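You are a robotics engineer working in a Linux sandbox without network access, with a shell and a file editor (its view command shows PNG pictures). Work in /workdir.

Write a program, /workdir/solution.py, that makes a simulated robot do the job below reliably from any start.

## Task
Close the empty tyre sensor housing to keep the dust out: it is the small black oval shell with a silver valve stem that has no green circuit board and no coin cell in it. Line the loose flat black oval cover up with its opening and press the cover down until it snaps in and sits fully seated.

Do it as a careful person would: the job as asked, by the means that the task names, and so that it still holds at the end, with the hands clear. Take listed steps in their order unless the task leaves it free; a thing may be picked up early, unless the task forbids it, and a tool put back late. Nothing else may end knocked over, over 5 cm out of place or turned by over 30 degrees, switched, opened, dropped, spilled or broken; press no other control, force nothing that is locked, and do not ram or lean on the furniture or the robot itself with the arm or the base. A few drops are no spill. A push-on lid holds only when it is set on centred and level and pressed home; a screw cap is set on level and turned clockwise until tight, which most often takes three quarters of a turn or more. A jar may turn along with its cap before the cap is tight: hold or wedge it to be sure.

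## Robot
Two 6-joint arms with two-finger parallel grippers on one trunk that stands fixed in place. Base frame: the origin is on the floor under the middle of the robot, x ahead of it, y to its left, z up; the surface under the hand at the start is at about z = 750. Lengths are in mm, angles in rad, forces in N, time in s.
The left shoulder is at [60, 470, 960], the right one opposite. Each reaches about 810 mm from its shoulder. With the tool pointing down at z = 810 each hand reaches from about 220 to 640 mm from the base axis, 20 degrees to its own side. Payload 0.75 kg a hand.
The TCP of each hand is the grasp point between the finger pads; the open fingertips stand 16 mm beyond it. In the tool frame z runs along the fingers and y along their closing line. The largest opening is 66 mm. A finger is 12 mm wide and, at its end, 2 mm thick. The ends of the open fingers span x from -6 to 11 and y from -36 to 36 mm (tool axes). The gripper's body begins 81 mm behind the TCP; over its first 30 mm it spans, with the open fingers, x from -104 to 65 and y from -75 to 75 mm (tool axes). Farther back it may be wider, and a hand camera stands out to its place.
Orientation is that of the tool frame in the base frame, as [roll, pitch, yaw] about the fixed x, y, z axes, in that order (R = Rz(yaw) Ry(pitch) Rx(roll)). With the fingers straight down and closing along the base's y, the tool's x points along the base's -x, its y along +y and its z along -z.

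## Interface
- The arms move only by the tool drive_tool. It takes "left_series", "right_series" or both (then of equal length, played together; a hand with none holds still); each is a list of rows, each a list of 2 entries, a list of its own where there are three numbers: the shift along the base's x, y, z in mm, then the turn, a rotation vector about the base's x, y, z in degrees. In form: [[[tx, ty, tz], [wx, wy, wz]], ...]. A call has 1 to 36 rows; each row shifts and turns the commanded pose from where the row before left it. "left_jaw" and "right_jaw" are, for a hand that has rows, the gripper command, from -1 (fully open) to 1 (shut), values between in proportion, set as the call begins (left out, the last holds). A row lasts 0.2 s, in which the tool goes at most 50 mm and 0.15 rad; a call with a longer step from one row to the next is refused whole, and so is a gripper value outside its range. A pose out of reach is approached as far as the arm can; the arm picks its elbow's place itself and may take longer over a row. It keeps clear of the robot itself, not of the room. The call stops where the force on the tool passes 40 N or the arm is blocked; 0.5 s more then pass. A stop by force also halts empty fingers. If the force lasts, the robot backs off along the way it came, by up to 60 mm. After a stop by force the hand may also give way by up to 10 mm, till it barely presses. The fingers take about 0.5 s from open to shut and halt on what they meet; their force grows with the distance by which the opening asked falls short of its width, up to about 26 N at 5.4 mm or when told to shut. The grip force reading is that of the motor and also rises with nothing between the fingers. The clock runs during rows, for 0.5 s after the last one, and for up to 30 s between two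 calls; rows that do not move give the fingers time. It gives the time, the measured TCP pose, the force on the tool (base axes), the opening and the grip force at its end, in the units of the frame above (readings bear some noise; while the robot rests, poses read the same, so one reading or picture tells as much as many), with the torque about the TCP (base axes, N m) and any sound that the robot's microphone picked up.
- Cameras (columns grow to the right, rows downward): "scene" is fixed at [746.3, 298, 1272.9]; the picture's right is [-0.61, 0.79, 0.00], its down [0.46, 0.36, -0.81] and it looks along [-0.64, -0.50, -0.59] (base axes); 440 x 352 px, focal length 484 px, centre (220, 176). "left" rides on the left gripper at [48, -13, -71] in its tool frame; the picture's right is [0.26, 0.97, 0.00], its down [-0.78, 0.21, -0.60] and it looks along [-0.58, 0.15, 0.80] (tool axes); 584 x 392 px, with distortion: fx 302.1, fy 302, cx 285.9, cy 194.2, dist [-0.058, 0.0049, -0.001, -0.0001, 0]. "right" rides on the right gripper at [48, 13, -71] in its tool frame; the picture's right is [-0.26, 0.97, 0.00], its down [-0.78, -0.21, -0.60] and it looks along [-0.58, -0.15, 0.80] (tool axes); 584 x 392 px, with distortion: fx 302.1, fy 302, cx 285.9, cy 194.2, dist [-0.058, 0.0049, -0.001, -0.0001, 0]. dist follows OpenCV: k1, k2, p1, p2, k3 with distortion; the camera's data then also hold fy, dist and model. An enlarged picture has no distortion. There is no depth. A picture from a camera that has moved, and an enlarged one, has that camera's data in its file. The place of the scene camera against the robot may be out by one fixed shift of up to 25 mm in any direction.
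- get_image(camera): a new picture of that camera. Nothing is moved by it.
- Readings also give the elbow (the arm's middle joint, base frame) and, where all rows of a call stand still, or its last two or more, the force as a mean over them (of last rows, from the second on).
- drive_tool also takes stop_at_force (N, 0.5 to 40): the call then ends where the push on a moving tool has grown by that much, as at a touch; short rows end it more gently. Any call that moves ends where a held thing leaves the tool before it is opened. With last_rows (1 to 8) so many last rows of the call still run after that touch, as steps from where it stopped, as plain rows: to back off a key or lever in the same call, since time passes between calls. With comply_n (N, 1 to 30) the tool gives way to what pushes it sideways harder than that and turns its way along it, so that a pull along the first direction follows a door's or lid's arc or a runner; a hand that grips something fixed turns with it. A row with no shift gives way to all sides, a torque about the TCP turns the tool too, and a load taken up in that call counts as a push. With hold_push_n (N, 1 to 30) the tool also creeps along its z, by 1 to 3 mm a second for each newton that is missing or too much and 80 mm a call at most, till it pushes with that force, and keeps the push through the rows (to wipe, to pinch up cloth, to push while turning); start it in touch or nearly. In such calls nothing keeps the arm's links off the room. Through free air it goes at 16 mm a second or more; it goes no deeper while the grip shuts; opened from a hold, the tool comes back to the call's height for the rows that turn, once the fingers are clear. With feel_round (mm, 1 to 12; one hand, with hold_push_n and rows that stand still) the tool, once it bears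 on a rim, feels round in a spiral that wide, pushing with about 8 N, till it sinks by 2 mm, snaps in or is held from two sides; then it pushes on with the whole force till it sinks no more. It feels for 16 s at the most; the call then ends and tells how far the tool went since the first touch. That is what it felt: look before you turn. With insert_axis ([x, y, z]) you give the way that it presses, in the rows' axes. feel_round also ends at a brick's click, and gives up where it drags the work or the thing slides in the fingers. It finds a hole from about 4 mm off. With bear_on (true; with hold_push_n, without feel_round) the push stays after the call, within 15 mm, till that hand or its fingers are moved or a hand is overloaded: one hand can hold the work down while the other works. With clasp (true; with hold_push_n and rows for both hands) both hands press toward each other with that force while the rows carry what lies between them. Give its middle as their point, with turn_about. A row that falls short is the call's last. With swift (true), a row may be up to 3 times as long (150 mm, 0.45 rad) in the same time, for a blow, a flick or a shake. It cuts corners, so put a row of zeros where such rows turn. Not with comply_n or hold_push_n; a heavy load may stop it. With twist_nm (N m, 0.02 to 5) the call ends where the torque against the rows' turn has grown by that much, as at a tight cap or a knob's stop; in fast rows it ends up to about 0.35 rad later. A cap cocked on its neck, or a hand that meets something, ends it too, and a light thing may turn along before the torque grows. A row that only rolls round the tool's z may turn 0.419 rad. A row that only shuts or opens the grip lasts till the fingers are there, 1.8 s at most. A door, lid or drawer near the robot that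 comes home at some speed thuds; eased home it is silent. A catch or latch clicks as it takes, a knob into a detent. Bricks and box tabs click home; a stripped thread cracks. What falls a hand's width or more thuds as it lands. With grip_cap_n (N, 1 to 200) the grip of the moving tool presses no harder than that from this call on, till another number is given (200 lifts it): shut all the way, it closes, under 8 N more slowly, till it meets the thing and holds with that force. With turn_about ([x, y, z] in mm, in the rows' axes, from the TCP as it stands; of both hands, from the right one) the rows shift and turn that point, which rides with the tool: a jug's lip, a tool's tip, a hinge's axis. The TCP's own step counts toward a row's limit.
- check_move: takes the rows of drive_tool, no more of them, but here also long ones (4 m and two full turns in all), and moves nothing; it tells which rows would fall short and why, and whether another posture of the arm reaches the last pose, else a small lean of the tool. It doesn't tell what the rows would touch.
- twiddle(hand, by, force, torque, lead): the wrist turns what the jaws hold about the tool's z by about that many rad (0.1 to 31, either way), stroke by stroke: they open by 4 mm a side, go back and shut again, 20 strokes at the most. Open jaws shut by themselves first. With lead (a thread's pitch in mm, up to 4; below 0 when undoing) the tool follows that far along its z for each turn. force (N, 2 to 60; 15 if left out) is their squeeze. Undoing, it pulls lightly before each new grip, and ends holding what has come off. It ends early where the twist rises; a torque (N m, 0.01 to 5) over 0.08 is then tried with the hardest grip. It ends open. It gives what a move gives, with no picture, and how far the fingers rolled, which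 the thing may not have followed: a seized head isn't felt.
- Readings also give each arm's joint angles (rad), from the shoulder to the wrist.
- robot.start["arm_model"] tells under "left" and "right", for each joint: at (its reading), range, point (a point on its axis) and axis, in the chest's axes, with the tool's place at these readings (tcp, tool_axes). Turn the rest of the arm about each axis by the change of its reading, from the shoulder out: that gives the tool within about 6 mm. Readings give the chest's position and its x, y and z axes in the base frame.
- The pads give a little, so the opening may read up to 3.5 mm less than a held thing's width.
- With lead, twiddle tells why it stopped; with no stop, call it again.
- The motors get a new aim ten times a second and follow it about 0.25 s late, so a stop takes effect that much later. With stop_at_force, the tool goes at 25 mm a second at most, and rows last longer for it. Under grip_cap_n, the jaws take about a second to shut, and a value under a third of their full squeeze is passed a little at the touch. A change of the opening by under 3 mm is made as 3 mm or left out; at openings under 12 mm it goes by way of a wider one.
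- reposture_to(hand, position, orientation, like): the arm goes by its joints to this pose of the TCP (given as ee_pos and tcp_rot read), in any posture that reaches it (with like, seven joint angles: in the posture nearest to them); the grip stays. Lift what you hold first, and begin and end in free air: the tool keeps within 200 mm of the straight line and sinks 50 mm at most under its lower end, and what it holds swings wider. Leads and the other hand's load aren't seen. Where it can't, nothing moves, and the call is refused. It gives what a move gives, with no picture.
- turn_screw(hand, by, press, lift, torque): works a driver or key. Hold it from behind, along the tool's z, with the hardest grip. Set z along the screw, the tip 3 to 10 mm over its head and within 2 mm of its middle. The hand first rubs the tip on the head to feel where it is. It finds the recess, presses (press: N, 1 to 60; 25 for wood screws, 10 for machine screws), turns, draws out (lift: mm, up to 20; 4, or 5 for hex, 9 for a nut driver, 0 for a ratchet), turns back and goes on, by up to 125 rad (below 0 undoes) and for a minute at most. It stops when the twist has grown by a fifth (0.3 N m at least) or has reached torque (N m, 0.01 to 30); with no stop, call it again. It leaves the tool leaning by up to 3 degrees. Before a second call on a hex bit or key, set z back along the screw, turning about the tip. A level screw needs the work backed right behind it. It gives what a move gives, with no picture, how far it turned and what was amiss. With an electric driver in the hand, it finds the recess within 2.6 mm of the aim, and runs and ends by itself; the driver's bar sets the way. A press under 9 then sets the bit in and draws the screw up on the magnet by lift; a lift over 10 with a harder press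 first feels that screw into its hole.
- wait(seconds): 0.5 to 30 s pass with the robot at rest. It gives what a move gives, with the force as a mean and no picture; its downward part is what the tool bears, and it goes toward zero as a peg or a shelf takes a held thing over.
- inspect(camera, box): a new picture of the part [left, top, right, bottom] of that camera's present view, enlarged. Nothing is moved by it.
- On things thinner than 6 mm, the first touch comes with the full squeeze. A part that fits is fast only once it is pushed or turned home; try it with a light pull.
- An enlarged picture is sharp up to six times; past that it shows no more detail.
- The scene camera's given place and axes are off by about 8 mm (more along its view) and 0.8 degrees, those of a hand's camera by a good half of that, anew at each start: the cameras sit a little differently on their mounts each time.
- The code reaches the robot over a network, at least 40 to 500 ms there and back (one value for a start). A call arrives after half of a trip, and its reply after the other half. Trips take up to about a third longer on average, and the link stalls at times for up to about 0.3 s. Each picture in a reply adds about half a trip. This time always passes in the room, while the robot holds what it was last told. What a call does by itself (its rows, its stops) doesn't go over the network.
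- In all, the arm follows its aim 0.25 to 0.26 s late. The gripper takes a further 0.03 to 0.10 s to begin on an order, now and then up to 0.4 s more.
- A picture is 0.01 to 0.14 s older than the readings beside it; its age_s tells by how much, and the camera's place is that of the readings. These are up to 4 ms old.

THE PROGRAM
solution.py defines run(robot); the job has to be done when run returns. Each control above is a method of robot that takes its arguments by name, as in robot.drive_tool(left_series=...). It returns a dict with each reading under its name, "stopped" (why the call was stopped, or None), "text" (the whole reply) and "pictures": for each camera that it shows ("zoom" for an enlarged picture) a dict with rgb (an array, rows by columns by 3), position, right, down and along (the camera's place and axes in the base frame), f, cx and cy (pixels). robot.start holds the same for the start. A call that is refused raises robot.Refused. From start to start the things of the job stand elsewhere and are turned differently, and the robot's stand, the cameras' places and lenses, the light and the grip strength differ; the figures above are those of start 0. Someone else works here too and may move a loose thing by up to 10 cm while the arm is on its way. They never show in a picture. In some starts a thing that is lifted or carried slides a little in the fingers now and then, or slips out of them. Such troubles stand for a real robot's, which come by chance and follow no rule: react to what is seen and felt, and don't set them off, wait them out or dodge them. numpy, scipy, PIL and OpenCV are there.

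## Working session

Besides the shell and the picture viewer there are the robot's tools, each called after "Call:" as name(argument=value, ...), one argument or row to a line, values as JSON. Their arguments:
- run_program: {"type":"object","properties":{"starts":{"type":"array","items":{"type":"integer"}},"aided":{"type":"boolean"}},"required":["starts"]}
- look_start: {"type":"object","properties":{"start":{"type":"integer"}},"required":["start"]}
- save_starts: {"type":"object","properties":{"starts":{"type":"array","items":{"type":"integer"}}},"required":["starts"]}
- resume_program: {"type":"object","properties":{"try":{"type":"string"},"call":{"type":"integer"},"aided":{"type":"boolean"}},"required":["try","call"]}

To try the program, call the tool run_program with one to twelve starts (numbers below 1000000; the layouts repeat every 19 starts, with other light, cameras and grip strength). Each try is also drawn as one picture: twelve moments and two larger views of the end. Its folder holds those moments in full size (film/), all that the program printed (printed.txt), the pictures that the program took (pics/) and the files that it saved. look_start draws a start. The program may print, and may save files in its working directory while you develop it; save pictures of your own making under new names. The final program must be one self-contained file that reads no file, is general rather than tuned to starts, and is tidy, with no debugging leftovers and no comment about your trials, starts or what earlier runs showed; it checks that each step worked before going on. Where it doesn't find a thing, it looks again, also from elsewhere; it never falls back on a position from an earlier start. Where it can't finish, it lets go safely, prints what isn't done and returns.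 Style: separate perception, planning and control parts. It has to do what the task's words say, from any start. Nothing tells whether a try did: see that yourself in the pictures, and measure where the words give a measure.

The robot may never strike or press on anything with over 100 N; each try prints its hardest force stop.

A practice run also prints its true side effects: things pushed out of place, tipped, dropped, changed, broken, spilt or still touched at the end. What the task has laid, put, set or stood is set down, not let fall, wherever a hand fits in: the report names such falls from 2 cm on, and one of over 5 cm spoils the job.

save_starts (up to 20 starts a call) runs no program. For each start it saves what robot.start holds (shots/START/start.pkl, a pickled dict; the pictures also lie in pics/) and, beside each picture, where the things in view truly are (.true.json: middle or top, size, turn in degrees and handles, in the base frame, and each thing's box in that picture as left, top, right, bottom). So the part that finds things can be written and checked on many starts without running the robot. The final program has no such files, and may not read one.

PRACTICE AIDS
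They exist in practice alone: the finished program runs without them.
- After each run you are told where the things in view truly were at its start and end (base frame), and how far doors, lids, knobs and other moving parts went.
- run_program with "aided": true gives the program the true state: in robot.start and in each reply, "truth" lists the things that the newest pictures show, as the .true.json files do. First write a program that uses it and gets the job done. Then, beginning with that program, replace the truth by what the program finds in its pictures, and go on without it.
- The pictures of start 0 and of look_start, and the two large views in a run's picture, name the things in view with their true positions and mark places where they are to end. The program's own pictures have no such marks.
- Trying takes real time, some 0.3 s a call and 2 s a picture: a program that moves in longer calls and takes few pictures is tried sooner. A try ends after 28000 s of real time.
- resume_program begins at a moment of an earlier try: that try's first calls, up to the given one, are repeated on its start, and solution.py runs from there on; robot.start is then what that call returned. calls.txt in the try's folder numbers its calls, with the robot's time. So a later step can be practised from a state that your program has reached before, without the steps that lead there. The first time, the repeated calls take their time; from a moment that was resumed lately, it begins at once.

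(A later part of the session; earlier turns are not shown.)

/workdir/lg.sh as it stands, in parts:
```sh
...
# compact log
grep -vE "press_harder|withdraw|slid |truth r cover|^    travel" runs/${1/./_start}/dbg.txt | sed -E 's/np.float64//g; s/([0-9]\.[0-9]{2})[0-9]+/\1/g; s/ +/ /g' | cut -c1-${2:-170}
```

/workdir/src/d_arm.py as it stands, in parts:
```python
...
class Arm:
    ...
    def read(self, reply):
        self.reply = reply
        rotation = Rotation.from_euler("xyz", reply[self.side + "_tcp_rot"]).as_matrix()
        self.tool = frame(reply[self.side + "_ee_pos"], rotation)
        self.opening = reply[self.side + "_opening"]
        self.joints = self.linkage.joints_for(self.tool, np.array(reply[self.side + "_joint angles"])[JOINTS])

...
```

```bash
cd /workdir; f(){ sed -E 's/np.float64//g; s/([0-9]\.[0-9]{2})[0-9]+/\1/g; s/ +/ /g' | cut -c1-150; }; sed -n '/SETBACK the right/,$p' runs/052_start4/dbg.txt | grep -vE "travel|no cover" | tail -52 | f; echo; for d in runs/04[6-9]_start* runs/05*_start*; do python3 - $d <<'E'
import sys,re,numpy as np
d=sys.argv[1];t=open(d+'/dbg.txt').read()
H=re.findall(r'truth housing (\[.*?\]) (\S+) (\S+)',t)
P=np.array([eval(h[0])+[float(h[1])] for h in H])
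L=t.split('\n');idx=[i for i,l in enumerate(L) if 'truth housing' in l]
for k in range(1,len(P)):
    if np.hypot(*(P[k]-P[k-1])[:2])>25 and 'touch' not in L[idx[k]+1]:
        print(d[5:],P[k-1],P[k],'moved',round(np.hypot(*(P[k]-P[k-1])[:2])),'turn',P[k][3]-P[k-1][3],'end off',round(np.hypot(*(P[-1]-P[0])[:2])),P[-1][3]-P[0][3]);break
E
done
```

```text
[36] c109 l pick_up<fetch<pers cove 1.0 rel [-18. 0.33 -9.75 -0.42 0.58 0.23] abs [401.2 28. 755.2] 55.7 [-0.5 0.3]
 touch moved [ 0.23 -0.12 -11.3 -0.07 -0.09 -0. ] z 751.11 [0.62, -0.58, 8.06]
[37] c112 l pick_up<fetch<pers cove 1.0 rel [-18.02 0.71 4.71 0.18 0.7 0.66] abs [401.7 28.4 755.6] 56.0 [0.1 0.1]
 grip 0 -> 31.6 [-2.31 1.07 -0.4 ]
 grip 0 -> 31.2 [0. 0. 0.]
 grip 0 -> 27.6 [-0.08 -0.07 0.01]
 grip 0 -> 27.2 [ 0.52 -0.55 0.19]
 withdraw 789 [-0.63 -0.92 38.59 -0.06 0.11 -0.05]
 truth r cover [400.0, 29.0, 790.0] -124.0 1 [788.0, 792.0]
[38] c123 l measure_hold<pick_ cove [1.0, 0.0, 1.0, 1.0, 1.0] rel [-20.29 -0.12 2.54 0.45 2. 0.37] abs [398.6 25.6 791.8] 55.7 [0.7 1.5]
 touch moved [ 0.41 -0.75 -12.72 -0.17 0. -0.11] z 751.32 [0.57, -0.6, 7.61]
 grip 40 -> 39.6 [0.94 0.3 0.3 ]
 withdraw 789 [-0.57 -0.58 37.5 0.06 0.23 0.06]
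 truth r cover [338.0, 12.0, 751.0] -90.0 0 [750.0, 753.0]
[39] c137 r overlook<draw_near hous 72/87 rel [ -42.79 -6.7 -90.81 1.5 -2.03 -179.89] abs [408.1 -58.8 760.5] 53.0 [1.5 1.5]
[40] c139 r overlook<draw_near cove 0.99 rel [ -46.51 6.9 -102.7 0.69 1.59 174.26] abs [340.4 5. 754.2] 84.0 [1.2 0.4]
[41] c141 r pick_up<fetch<pers cove 0.95 rel [-20.38 -2.06 -43.76 -0.01 0.16 179.64] abs [340.2 7.1 754.3] 83.7 [0.5 0.2]
[42] c143 r pick_up<fetch<pers cove 0.99 rel [ -19.33 0.93 -20.47 -0.03 0.04 -179.92] abs [340.5 7. 754.8] 83.6 [-0. 0.2]
 settle 149 [ 0.49 0.38 1.14 -0.29 0.15 0.01]
[43] c150 r pick_up<fetch<pers cove 0.99 rel [ -18.77 0.35 -6.88 0.69 0.21 -179.93] abs [340.4 6.9 754.9] 83.6 [-0.2 0.1]
 touch moved [ 0.01 -0.8 -4.8 -0. -0. 0.06] z 752.54 [-1.58, -2.44, 8.64]
[44] c153 r pick_up<fetch<pers cove 1.0 rel [ -19.22 1.64 2.24 0.5 0.7 -179.96] abs [340.5 6.5 754.9] 83.6 [-0.2 0.1]
 grip 0 -> 28.0 [-2.11 0.65 0.02]
 grip 0 -> 27.2 [0.01 0.08 0.01]
 withdraw 791 [ 1.26 0.11 38.14 -0.33 0.15 0.05]
 truth r cover [337.0, 14.0, 790.0] -93.0 1 [788.0, 792.0]
[45] c161 r measure_hold<pick_ cove [0.99, 0.99, 0.99, 0.99, 0.99] rel [-20.29 1.17 2.42 0.3 -0.46 -3.47] abs [339.2 8.5 793. ] -99.5 [-0.3 -0.8]
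 truth r cover [431.0, -23.0, 796.0] -120.0 1 [794.0, 798.0]
[46] c164 r line_up<line_up<pe hous 49/54 rel [ 16.17 -7.01 -33.73 -1.02 0.87 176.32] abs [405.7 -54.5 761.5] 53.2 [ 0.8 -0.3]
 truth r cover [420.0, -28.0, 778.0] -120.0 0 [776.0, 779.0]
[48] c167 r line_up<line_up<pe hous 43/50 rel [ 6.26 1.66 -16.54 -0.2 -0.67 176.34] abs [406.4 -56. 761.5] 53.1 [-0.2 0.3]
 truth r cover [412.0, -40.0, 776.0] -121.0 0 [775.0, 778.0]
[49] c169 r watch<descend<line hous rim d [-0.24 -1.46] rel [ -8.04 2.45 -14.68 -0.48 -0.42 176.62] abs [407.4 -57. 761.4] 53.1 [0. 0.]
 truth r cover [407.0, -50.0, 774.0] -121.0 0 [773.0, 776.0]
[50] c171 r watch<descend<line hous rim d [ 0.62 -1.08] rel [-18.99 2.88 -13.14 -0.49 -0.42 176.85] abs [408.7 -57.1 761.4] 53.1 [0. 0.]
 truth r cover [407.0, -51.0, 768.0] -120.0 1 [766.0, 770.0]
[51] c179 r watch<descend<line hous rim d [ 0.11 -0.19] rel [-20.21 1.37 -7.12 -2.07 -0.2 176.41] abs [408.9 -57.1 761.4] 53.1 [0. 0.]
 grip 34 -> 34.4 [-1.28 0.87 -0.5 ]
 truth r cover [407.0, -51.0, 762.0] -120.0 0 [761.0, 764.0]
[52] c182 r set_on<persist cove 0.77 rel [-20.68 2.53 -4.18 0.67 -2.26 -3.42] abs [408.8 -56.5 763.9] -126.7 [ 0.2 -0.9]
 settle 188 [-0.17 0.21 0.65 -0.35 0.21 0.17]
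 truth housing [424.0, -61.0, 763.0] -121.0 0 [750.0, 776.0]
 touch moved [ 1.5 1.53 -8.16 0.43 -0.39 -0.1 ] z 765.24 [-0.8, -0.24, 8.09]
 press_harder 3 moved [ 0.01 0.03 -0.11 0.12 -0.02 0.12] z 765.13 [2.7, 2.3, 12.1]
 press_harder 3 moved [ 0. -0.1 -0.1 0. 0. 0. ] z 765.03 [2.2, 3.8, 13.2]
 press_harder 3 moved [-0.24 -0.25 0.02 -0.18 0.14 -0.01] z 765.05 [-8.2, -10.1, 14.4]
 call 194 drive_tool ['heard: snap'] None
 press_harder 3 moved [ 0.04 0.05 -0.72 0.18 -0.14 0.01] z 764.33 [10.6, 12.0, 21.4]
 press_harder 3 moved [ 0.05 -0.04 -0. -0.14 -0.18 -0. ] z 764.33 [4.1, 5.6, 23.8]
 press_harder -15 moved [-0.47 -0.34 0.23 -0.16 0.26 -0.01] z 764.56 [-12.0, -13.0, 6.2]
 truth housing [424.0, -62.0, 763.0] -121.0 0 [750.0, 776.0]
 withdraw 789 [-1.05 -2.07 24.18 -0.58 0.57 0.1 ]

046_start101 [362. -41. 763.  91.] [ 350. -116.  763.   66.] moved 76 turn -25.0 end off 84 -27.0
048_start116 [418. -16. 763. -87.] [441.  33. 763. -95.] moved 54 turn -8.0 end off 53 -8.0
048_start120 [364. -33. 763.  94.] [318. -71. 763.  76.] moved 60 turn -18.0 end off 60 -18.0
049_start140 [482.  -4. 763.  31.] [434.  30. 763.  16.] moved 59 turn -15.0 end off 18 -21.0
049_start145 [462.   0. 763. -20.] [495. -36. 763.  -2.] moved 49 turn 18.0 end off 5 18.0
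049_start165 [458.  34. 763.  42.] [406.  -6. 763.  33.] moved 66 turn -9.0 end off 6 -14.0
051_start10 [ 335.   23.  862. -115.] [199. 124. 452. 166.] moved 169 turn 281.0 end off 260 141.0
052_start4 [ 381.  -95.  763. -102.] [ 424.  -62.  763. -121.] moved 54 turn -19.0 end off 54 -19.0
```

```bash
cd /workdir; ls runs/052_start4; f(){ sed -E 's/np.float64//g; s/([0-9]\.[0-9]{2})[0-9]+/\1/g; s/ +/ /g' | cut -c1-110; }; for r in 046_start101 048_start116 048_start120 049_start140 049_start145 049_start165 052_start4; do echo == $r; grep -E "truth housing|travel|touch" runs/$r/dbg.txt | python3 -c "
import sys,re,numpy as np
L=sys.stdin.read().split('\n');last=None
for i,l in enumerate(L):
    m=re.search(r'truth housing (\[.*?\]) (\S+)',l)
    if m:
        p=np.array(eval(m[1]))
        if last is not None and np.linalg.norm(p-last)>8:
            if 'touch' not in L[i+1]: print(L[i-2][:45],'|',L[i-1][:45],'|',L[i+1][:45])
            print('     ',last,'->',p,m[2],'(touch)' if 'touch' in L[i+1] else 'WORKER?')
        last=p
print('      last',last)
" | f; done
```

```text
calls.txt
dbg.txt
film
film.png
log.pkl
pics
printed.txt
solution.py
steps.pkl
== 046_start101
 travel l [335. 39. 760.] 89 err [-0.2 -0 | touch moved [ 1.19 -0.88 -10.43 -0.29 | truth housing [350.0, -116
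 [364. -33. 763.] -> [362. -41. 763.] 91.0 WORKER?
 touch moved [ 1.19 -0.88 -10.43 -0.29 | truth housing [362.0, -41.0, 763.0] 91. | travel l [338. 38. 860.] 89
 [362. -41. 763.] -> [ 350. -116. 763.] 66.0 WORKER?
 last [ 350. -116. 763.]
== 048_start116
 travel r [404. -66. 860.] -87 err [-0.8 - | travel r [336. -35. 862.] -90 err [ 0.6 - | travel r [338. -12. 7
 [418. -16. 763.] -> [441. 33. 763.] -95.0 WORKER?
 last [442. 31. 763.]
== 048_start120
 travel r [390. -79. 858.] -84 err [-1.6 | travel r [332. -3. 840.] -87 err [-2. - | travel r [337. 3. 815.] -
 [364. -33. 763.] -> [318. -71. 763.] 76.0 WORKER?
 last [318. -71. 763.]
== 049_start140
 travel r [ 250. -110. 980.] 180 err [ 2. | travel r [446. -46. 861.] -149 err [-1.1 | travel r [491. -25. 819
 [482. -4. 763.] -> [434. 30. 763.] 16.0 WORKER?
 travel r [491. -25. 819.] -150 err [-4.2 | truth housing [433.0, 30.0, 763.0] 15.0 | travel r [489. -25. 860.
 [433. 30. 763.] -> [420. 39. 763.] 9.0 WORKER?
 [422. 42. 763.] -> [399. 16. 763.] 10.0 (touch)
 [403. 21. 763.] -> [486. 14. 763.] 10.0 (touch)
 last [487. 13. 763.]
== 049_start145
 travel r [ 360. -120. 980.] 180 err [-1. | travel r [412. -1. 856.] 158 err [ 1.6 - | travel r [451. -14. 820
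 [462. 0. 763.] -> [495. -36. 763.] -2.0 WORKER?
 [498. -33. 763.] -> [476. -53. 763.] -2.0 (touch)
 [479. -50. 763.] -> [468. 0. 763.] -2.0 (touch)
 last [467. 0. 763.]
== 049_start165
 travel l [250. 380. 950.] 180 err [ 0.6 - | travel r [442. -2. 857.] -136 err [-3.2 | travel r [466. 25. 822.
 [458. 34. 763.] -> [406. -6. 763.] 33.0 WORKER?
 travel r [466. 25. 822.] -135 err [-1.7 | truth housing [402.0, -9.0, 763.0] 32.0 | travel r [463. 23. 860.] 
 [402. -9. 763.] -> [395. -14. 763.] 28.0 WORKER?
 [399. -8. 763.] -> [459. 39. 763.] 28.0 (touch)
 last [459. 40. 763.]
== 052_start4
 travel r [ 352. -139. 861.] -108 err [ 0 | travel r [334. -36. 861.] -90 err [-4. - | travel r [338. -13. 799
 [381. -95. 763.] -> [424. -62. 763.] -121.0 WORKER?
 last [424. -62. 763.]
```

```bash
cd /workdir; ls; cat mk.sh; wc -l src/*.py; cat src/f_run.py; cat src/e_job.py
```

```text
dev.py
e1.py
e2.py
ed.py
ends.py
keep.py
lg.sh
m1.py
m2.py
m3.py
m4.py
m5.py
m6.py
m7.py
m8.py
mk.sh
mont.py
old
pics
reg.py
runs
sh.py
shots
solution.py
speck.py
specks.npy
src
start0
t1.py
t10.py
t11.py
t12.py
t13.py
t14.py
t15.py
t16.py
t17.py
t18.py
t19.py
t2.py
t20.py
t21.py
t22.py
t23.py
t24.py
t25.py
t26.py
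t27.py
t28.py
t29.py
t3.py
t30.py
t31.py
t32.py
t33.py
t34.py
t35.py
t36.py
t4.py
t5.py
t6.py
t7.py
t8.py
t9.py
v
x1.py
x2.py
x3.py
x4.py
x5.py
x6.py
x7.py
x8.py
x8b.py
x9.py
xlib.py
xres.py
#!/bin/bash
cat src/[a-z]_*.py "$@" > solution.py
  140 src/a_geom.py
  401 src/b_vision.py
  127 src/c_plan.py
  268 src/d_arm.py
  417 src/e_job.py
   12 src/f_run.py
 1365 total


def run(robot):
    job = Job(robot)
    if job.persist(job.prepare, 3):
        job.persist(job.close_housing, 12)
    if not job.closed:
        print("Not done: the cover has not snapped into the housing.")
    elif job.handled and not job.persist(job.put_back, 3):
        print("Not done: the housing is closed, but not back in its place.")
    if not job.persist(job.stand_clear, 3):
        print("Not done: the hand could not be parked.")


# ---------------------------------------------------------------- the job

class Job:
    """The steps of the job; one hand works at a time while the other is parked."""

    LOOKOUTS = [(250, 110), (360, 120), (300, 20), (400, 220), (220, 220)]

    def __init__(self, robot):
        self.robot = robot
        self.hands = [Hand(robot, "left"), Hand(robot, "right")]
        self.hand = self.hands[0]
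        self.poses = {}
        self.rim = None
        self.home = None
        self.handled = False
        self.setback = None
        self.closed = False

    # ---- moving between places

    def prepare(self):
        for hand in self.hands:
            hand.anchor()
            self.park(hand)
            hand.mount = locate_camera([hand.start_picture, hand.picture()], hand.mount, hand.opening)

    def park(self, hand):
        self.go_high(hand, upright(250, np.copysign(380, hand.shoulder[1, 3]), 950, 180))

    def stand_clear(self):
        self.park(self.hand)

    def go_high(self, hand, tips):
        """Go to a pose well over the table with the empty hand wide open; its skew is unknown there."""
        hand.rise(TRANSIT_HEIGHT)
        hand.skew = frame()
        hand.travel(leaning(tips, hand.shoulder), FULL_OPENING)

    def use(self, hand):
        if hand is not self.hand:
            self.stand_clear()
        self.hand = hand

    def closer(self):
        """The hand that is to close the housing."""
        return min(self.hands, key=lambda hand: closing_effort(self.poses[HOUSING], self.poses[COVER], hand.shoulder))

    # ---- looking

    def pose(self, part):
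        """A part's last measured pose, end for end if need be so that it points the same way as the hand."""
        return aligned(self.poses[part], self.hand.tips[:3, 0])

    def scan(self, wanted):
        """Look for the wanted parts all over the hand's view; gives those that are still missing."""
        hand, seen = self.hand, {}
        table = shift(440, 0, TABLE_HEIGHT + 6)
        for guess in search_ovals(hand.view(hand.picture()), table, (200, 360), range(0, 180, 12), 2.0, 5):
            view = hand.close_up(30, guess)
            for part in wanted:
                pose = None if part in seen else LOCATE[part](view, guess @ shift(z=part.height - 6), 14)
                if pose is not None:
                    seen[part] = inverse(hand.tips) @ pose
                    break
            if len(seen) == len(wanted):
                break
        if HOUSING in seen:
            housing = hand.level_by(hand.tips @ seen[HOUSING], 1.0)
            self.home = housing if self.home is None else self.home
        self.poses.update({part: level(hand.tips @ pose) for part, pose in seen.items()})
        return [part for part in wanted if part not in seen]

    def survey(self):
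        """Look for the empty housing and the cover from as many lookouts as it takes; gives what stays missing."""
        missing = [HOUSING, COVER]
        for x, y in self.LOOKOUTS:
            for hand in sorted(self.hands, key=lambda hand: hand is not self.hand):
                self.use(hand)
                self.go_high(hand, upright(x, np.copysign(y, hand.shoulder[1, 3]), 980, 180))
                missing = self.scan(missing)
                if not missing:
                    return missing
        return missing

    def sight(self, part, reach):
        """Measure a part from where the hand is, and level the hand by it if it is sure to lie level."""
        hand = self.hand
        view = hand.past_cover(hand.close_up(reach + 5, self.poses[part]))
        pose = LOCATE[part](view, self.poses[part], reach)
        if pose is None:
            raise Missing(f"the {part.name} is not where it was")
        if part is HOUSING and hand.held is None:
            self.rim = learn_rim(view, pose)
        if part is not RESTING_COVER:
            pose = hand.level_by(pose, 1.0 if part is HOUSING or reach > 20 else 0.5)
        self.poses[part] = pose

    def go_over(self, part):
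        above = facing(self.poses[part], self.hand.shoulder) @ shift(45, 0, TRANSIT_HEIGHT - part.height)
        self.go_high(self.hand, above)

    def overlook(self, part):
        """Go over a part with the empty hand and measure it from there."""
        self.go_over(part)
        try:
            self.sight(part, 40)
        except Missing:
            if part is HOUSING or self.scan([part]):
                raise
            self.go_over(part)
            self.sight(part, 40)

    # ---- sliding things with the shut fingertips

    def bear_on(self, place, way=(0, 0, 0)):
        """Set the fingertips lightly on a place, leaning so that they can go on by `way`."""
        hand = self.hand
        hand.settle(shift(z=13) @ leaning(place, hand.shoulder, way), 1.2, 2.5, 1.5)
        hand.land()

    def slide(self, part, spot, way):
        """Set the shut fingertips on a spot in a part's frame, measuring it on the way down, and slide them."""
        hand = self.hand
        for height, reach in ((60, 30), (35, 8)):
            in_view = level(self.pose(part) @ shift(max(spot[0], -15), spot[1]))
            hand.travel(shift(z=height) @ leaning(in_view, hand.shoulder, way), 40)
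            self.sight(part, reach)
        hand.grip(0)
        self.bear_on(level(self.pose(part) @ shift(*spot)), way)
        hand.touch(way)
        self.poses[part] = shift(*way) @ self.poses[part]
        hand.withdraw()

    def draw_nearer(self, part):
        """Go over a part, and if need be draw it within reach: the housing by its floor, the cover from behind."""
        for _ in range(3):
            self.overlook(part)
            way = way_in(self.poses[part], self.hand.shoulder)
            if not way.any():
                return
            self.handled |= part is HOUSING
            self.slide(part, (0, 0, -8) if part is HOUSING else behind(self.pose(part), way), way)
        raise Setback(f"the {part.name} would not come nearer")

    # ---- handling the cover

    def pick_up(self):
        """Take the cover from the table by its long edges, near the end that faces the hand's camera."""
        hand = self.hand
        for height, reach in ((45, 15), (20, 8)):
            hand.travel(self.pose(COVER) @ shift(GRIP_PLACE, 0, height), 39)
            self.sight(COVER, reach)
        for _ in range(3):
            hand.settle(self.pose(COVER) @ shift(GRIP_PLACE, 0, 8), 0.8, 2, 0.5)
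            self.sight(COVER, 4)
            if span(hand.tips, self.pose(COVER) @ shift(GRIP_PLACE)) < 1.5:
                break
        hand.land()
        self.sight(COVER, 4)
        if abs(hand.pinch()) > 0.9:
            hand.loosen()
            raise Setback("the fingers missed the cover")
        self.lift(self.pose(COVER))
        self.measure_hold()

    def take_off(self, place):
        """Take the cover from on or by the housing. Fingers that shut on the housing climb until they clear its rim."""
        hand = self.hand
        for height, reach in ((60, 20), (32, 10)):
            hand.travel(leaning(level(self.pose(RESTING_COVER)) @ shift(place, 0, height), hand.shoulder), 40)
            self.sight(RESTING_COVER, reach)
        self.bear_on(level(self.pose(RESTING_COVER)) @ shift(place))
        hand.touch()
        excess = hand.pinch()
        over_rim = shift(z=HOUSING.height) @ hand.tips
        for _ in range(5):
            if excess < 0.9:
                break
            hand.loosen()
            hand.withdraw()
            hand.settle(shift(z=4) @ over_rim, 1.2, 2, 1.5)
            hand.settle(over_rim, 1.2, 0.3, 1.5)
            excess = hand.pinch()
            over_rim = shift(z=0.6) @ over_rim
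        if not -5 < excess < 0.9:
            hand.loosen()
            raise Setback("the fingers missed the cover at the housing")
        self.lift(self.pose(RESTING_COVER))

    def lift(self, cover):
        hand = self.hand
        hand.held = shift((inverse(hand.tips) @ cover)[0, 3], 0, 2)
        hand.withdraw()

    def measure_hold(self):
        """Find how the cover sits in the fingers."""
        hand = self.hand
        held = locate_held_cover(hand.close_up(10, hand.tips @ hand.held), hand.tips, hand.held)
        if held is None or held[2, 2] < np.cos(np.radians(15)):
            raise Setback("the cover sits badly in the fingers")
        hand.held = held

    def holds_fast(self, view):
        """Whether the cover still sits in the fingers as it did."""
        view = view.without(self.poses[HOUSING], hull_of(HOUSING, 1), STEM)
        return not has_slid(view, self.hand.tips @ self.hand.held)

    def carry(self, goal):
        """Take the held cover to carrying height over a pose."""
        hand = self.hand
        above = goal @ inverse(hand.held)
        above[2, 3] = TABLE_HEIGHT + CARRY_HEIGHT
        for pose in carry_path(hand.tips, above):
            hand.travel(leaning(pose, hand.shoulder))

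    def put_down(self, margin, hands):
        """Lay the held cover on a spot that these hands reach, `margin` clear of the housing's last known place."""
        hand, shoulders = self.hand, [each.shoulder for each in hands]
        spot = facing(free_spot(self.poses[HOUSING], margin, shoulders, hand.tips), hand.shoulder)
        self.carry(spot)
        hand.travel(spot @ shift(z=14) @ inverse(hand.held))
        hand.land()
        self.poses[COVER] = level(hand.tips @ hand.held)
        hand.held = None
        hand.grip(40)
        hand.withdraw()

    def fetch(self):
        """Bring the cover within the hand's reach if need be, and pick it up."""
        self.draw_nearer(COVER)
        if clearance(self.poses[HOUSING], self.poses[COVER]) < 5:
            raise Setback("the cover lies too near the housing")
        self.pick_up()

    def find_crowded(self, missing):
        """Look closely for a cover on or by the housing, where either may hide the other; tells if it is too near."""
        hand, guess = self.hand, self.poses[HOUSING]
        self.go_over(HOUSING)
        view = hand.close_up(75, guess)
        cover = locate_resting_cover(view, guess, 75)
        if cover is None:
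            return False
        housing = locate_covered_housing(view, cover, guess)
        if housing is None and HOUSING not in missing:
            raise Missing("the housing is not where it was")
        if housing is None:
            housing = aligned(level(cover), guess[:3, 0]) @ shift(z=-COVER.height)
        self.poses[HOUSING], self.poses[RESTING_COVER] = housing, facing(level(cover), hand.shoulder)
        return clearance(housing, cover) < ELBOW_ROOM

    def separate(self):
        """Get the cover away from the housing: lay it aside, or shove it where the fingers have no room."""
        hand, housing, cover = self.hand, self.poses[HOUSING], self.poses[RESTING_COVER]
        hand.travel(leaning(cover @ shift(z=85), hand.shoulder))
        self.sight(RESTING_COVER, 30)
        self.handled = True
        place = grip_place(housing, cover)
        if place is None:
            self.slide(RESTING_COVER, *shove(housing, cover))
        else:
            self.take_off(place)
            self.put_down(45, [hand])

    def take_stock(self):
        """Find both parts, and see to it that the cover lies flat on the table with room for the fingers."""
        for _ in range(4):
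            missing = self.survey()
            if not missing and clearance(self.poses[HOUSING], self.poses[COVER]) > ELBOW_ROOM:
                return
            if len(self.poses) > 1:
                self.use(self.closer())
                if self.find_crowded(missing):
                    self.separate()
                    continue
            if missing:
                raise Setback(f"the {missing[0].name} was not found")
            return
        raise Setback("the cover lies too near the housing")

    # ---- closing the housing

    def hover(self, ahead, gap):
        """The pose of the fingertips with the held cover `gap` over the rim and `ahead` of the opening."""
        return leaning(hovering(self.pose(HOUSING) @ shift(-ahead), self.hand.held, gap), self.hand.shoulder)

    def watch(self):
        """Follow the housing's rim past the held cover's end; tells whether the cover still sits as it did."""
        hand = self.hand
        view = hand.close_up(8, self.poses[HOUSING], hand.tips @ hand.held)
        if not self.holds_fast(view):
            return False
        housing = follow_rim(hand.past_cover(view), self.rim, self.poses[HOUSING], 4)
        if housing is not None:
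            self.poses[HOUSING] = housing
        return True

    def lined_up(self):
        hand = self.hand
        along, across = misalignment(hand.tips @ hand.held, self.pose(HOUSING))
        return along < 0.8 and across < 0.6 and abs(hand.tips[2, 3] - self.hover(0, RELEASE_GAP)[2, 3]) < 2.5

    def descend(self):
        """From over the housing, line the cover up just over the opening; tells if it stayed put in the fingers."""
        hand = self.hand
        for ahead, gap in ((12, 17), (2, 12)):
            hand.travel(self.hover(ahead, gap))
            if not self.watch():
                return False
        hand.relax()
        for count in range(1, 81):
            hand.nudge(self.hover(0.3, RELEASE_GAP))
            if self.lined_up() or count % 8 == 0:
                if not self.watch():
                    return False
                if self.lined_up():
                    return True
        raise Setback("the cover would not line up")

    def line_up(self):
        """Carry the held cover to the housing and line it up."""
        hand = self.hand
        self.carry(facing(self.poses[HOUSING], hand.shoulder) @ shift(-35))
        self.sight(HOUSING, 30)
        for _ in range(4):
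            hand.travel(self.hover(28, 22))
            if not self.holds_fast(hand.close_up(10, hand.tips @ hand.held)):
                self.measure_hold()
                hand.travel(self.hover(28, 22))
            self.sight(HOUSING, 10)
            if self.descend():
                return
            hand.travel(self.hover(0, 22))
        raise Setback("the cover keeps sliding in the fingers")

    def set_on(self):
        """Let the cover go, and check that it lies in line with the opening."""
        hand, housing = self.hand, self.pose(HOUSING)
        hand.held = None
        hand.grip(34)
        view = hand.close_up(7, housing)
        cover, share = fit_cover(view, housing @ shift(z=COVER.height), [2, 2, 0.1, 0.2, 0.2, 3], (3, 1.5, 0.7, 0.5))
        along, across = misalignment(cover, housing)
        if share < 0.3 or along > 1.8 or across > 1.5 or not looks_plain(view, cover):
            raise Setback("the cover lies askew on the housing")

    def press(self):
        """Press on the cover's middle with the shut fingers, harder by steps, until it snaps in."""
        hand, middle = self.hand, self.pose(HOUSING) @ shift(z=COVER.height)
        hand.travel(shift(z=14) @ hand.tips)
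        hand.travel(leaning(middle @ shift(z=20), hand.shoulder), 0)
        hand.heard = ""
        self.poses[RESTING_COVER] = middle
        self.bear_on(middle)
        added = 0
        while added < 24 and not self.closed:
            hand.press_harder(3)
            added += 3
            self.closed = "snap" in hand.heard
        hand.press_harder(3)
        self.closed = "snap" in hand.heard
        hand.press_harder(-added - 3)
        hand.withdraw()
        if not self.closed:
            raise Setback("the cover did not snap in")

    def close_housing(self):
        if self.closed:
            return
        self.take_stock()
        closer = self.closer()
        self.use(closer)
        self.draw_nearer(HOUSING)
        if overreach(self.poses[COVER], closer.shoulder) > 12:
            self.use(min(self.hands, key=lambda hand: overreach(self.poses[COVER], hand.shoulder)))
            self.fetch()
            self.put_down(35, self.hands)
            self.use(closer)
            self.draw_nearer(HOUSING)
        self.fetch()
        self.line_up()
        self.set_on()
        self.press()

    def put_back(self):
        """Slide the closed housing back by its cover to where it was first seen."""
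        for _ in range(3):
            way = way_home(self.poses[RESTING_COVER], self.home, self.hand.shoulder)
            if np.linalg.norm(way) < 25:
                return
            self.slide(RESTING_COVER, (0, 0, 0), way)
            self.overlook(RESTING_COVER)
        raise Setback("the housing would not slide back")

    # ---- setbacks

    def recover(self):
        """Get the hand clear after a setback, and lay a cover that is still held where the housing can't be."""
        hand = self.hand
        hand.withdraw()
        if hand.held is not None and hand.opening > 20:
            self.put_down(135 if isinstance(self.setback, Missing) else 45, [hand])
        hand.held = self.setback = None

    def persist(self, step, attempts):
        """Try a step until it works, recovering after each setback; tells whether it did."""
        for _ in range(attempts):
            try:
                if self.setback is not None:
                    self.recover()
                step()
                return True
            except (Setback, self.robot.Refused) as setback:
                print(f"Setback: {setback}.")
                self.setback = setback
        return False
```

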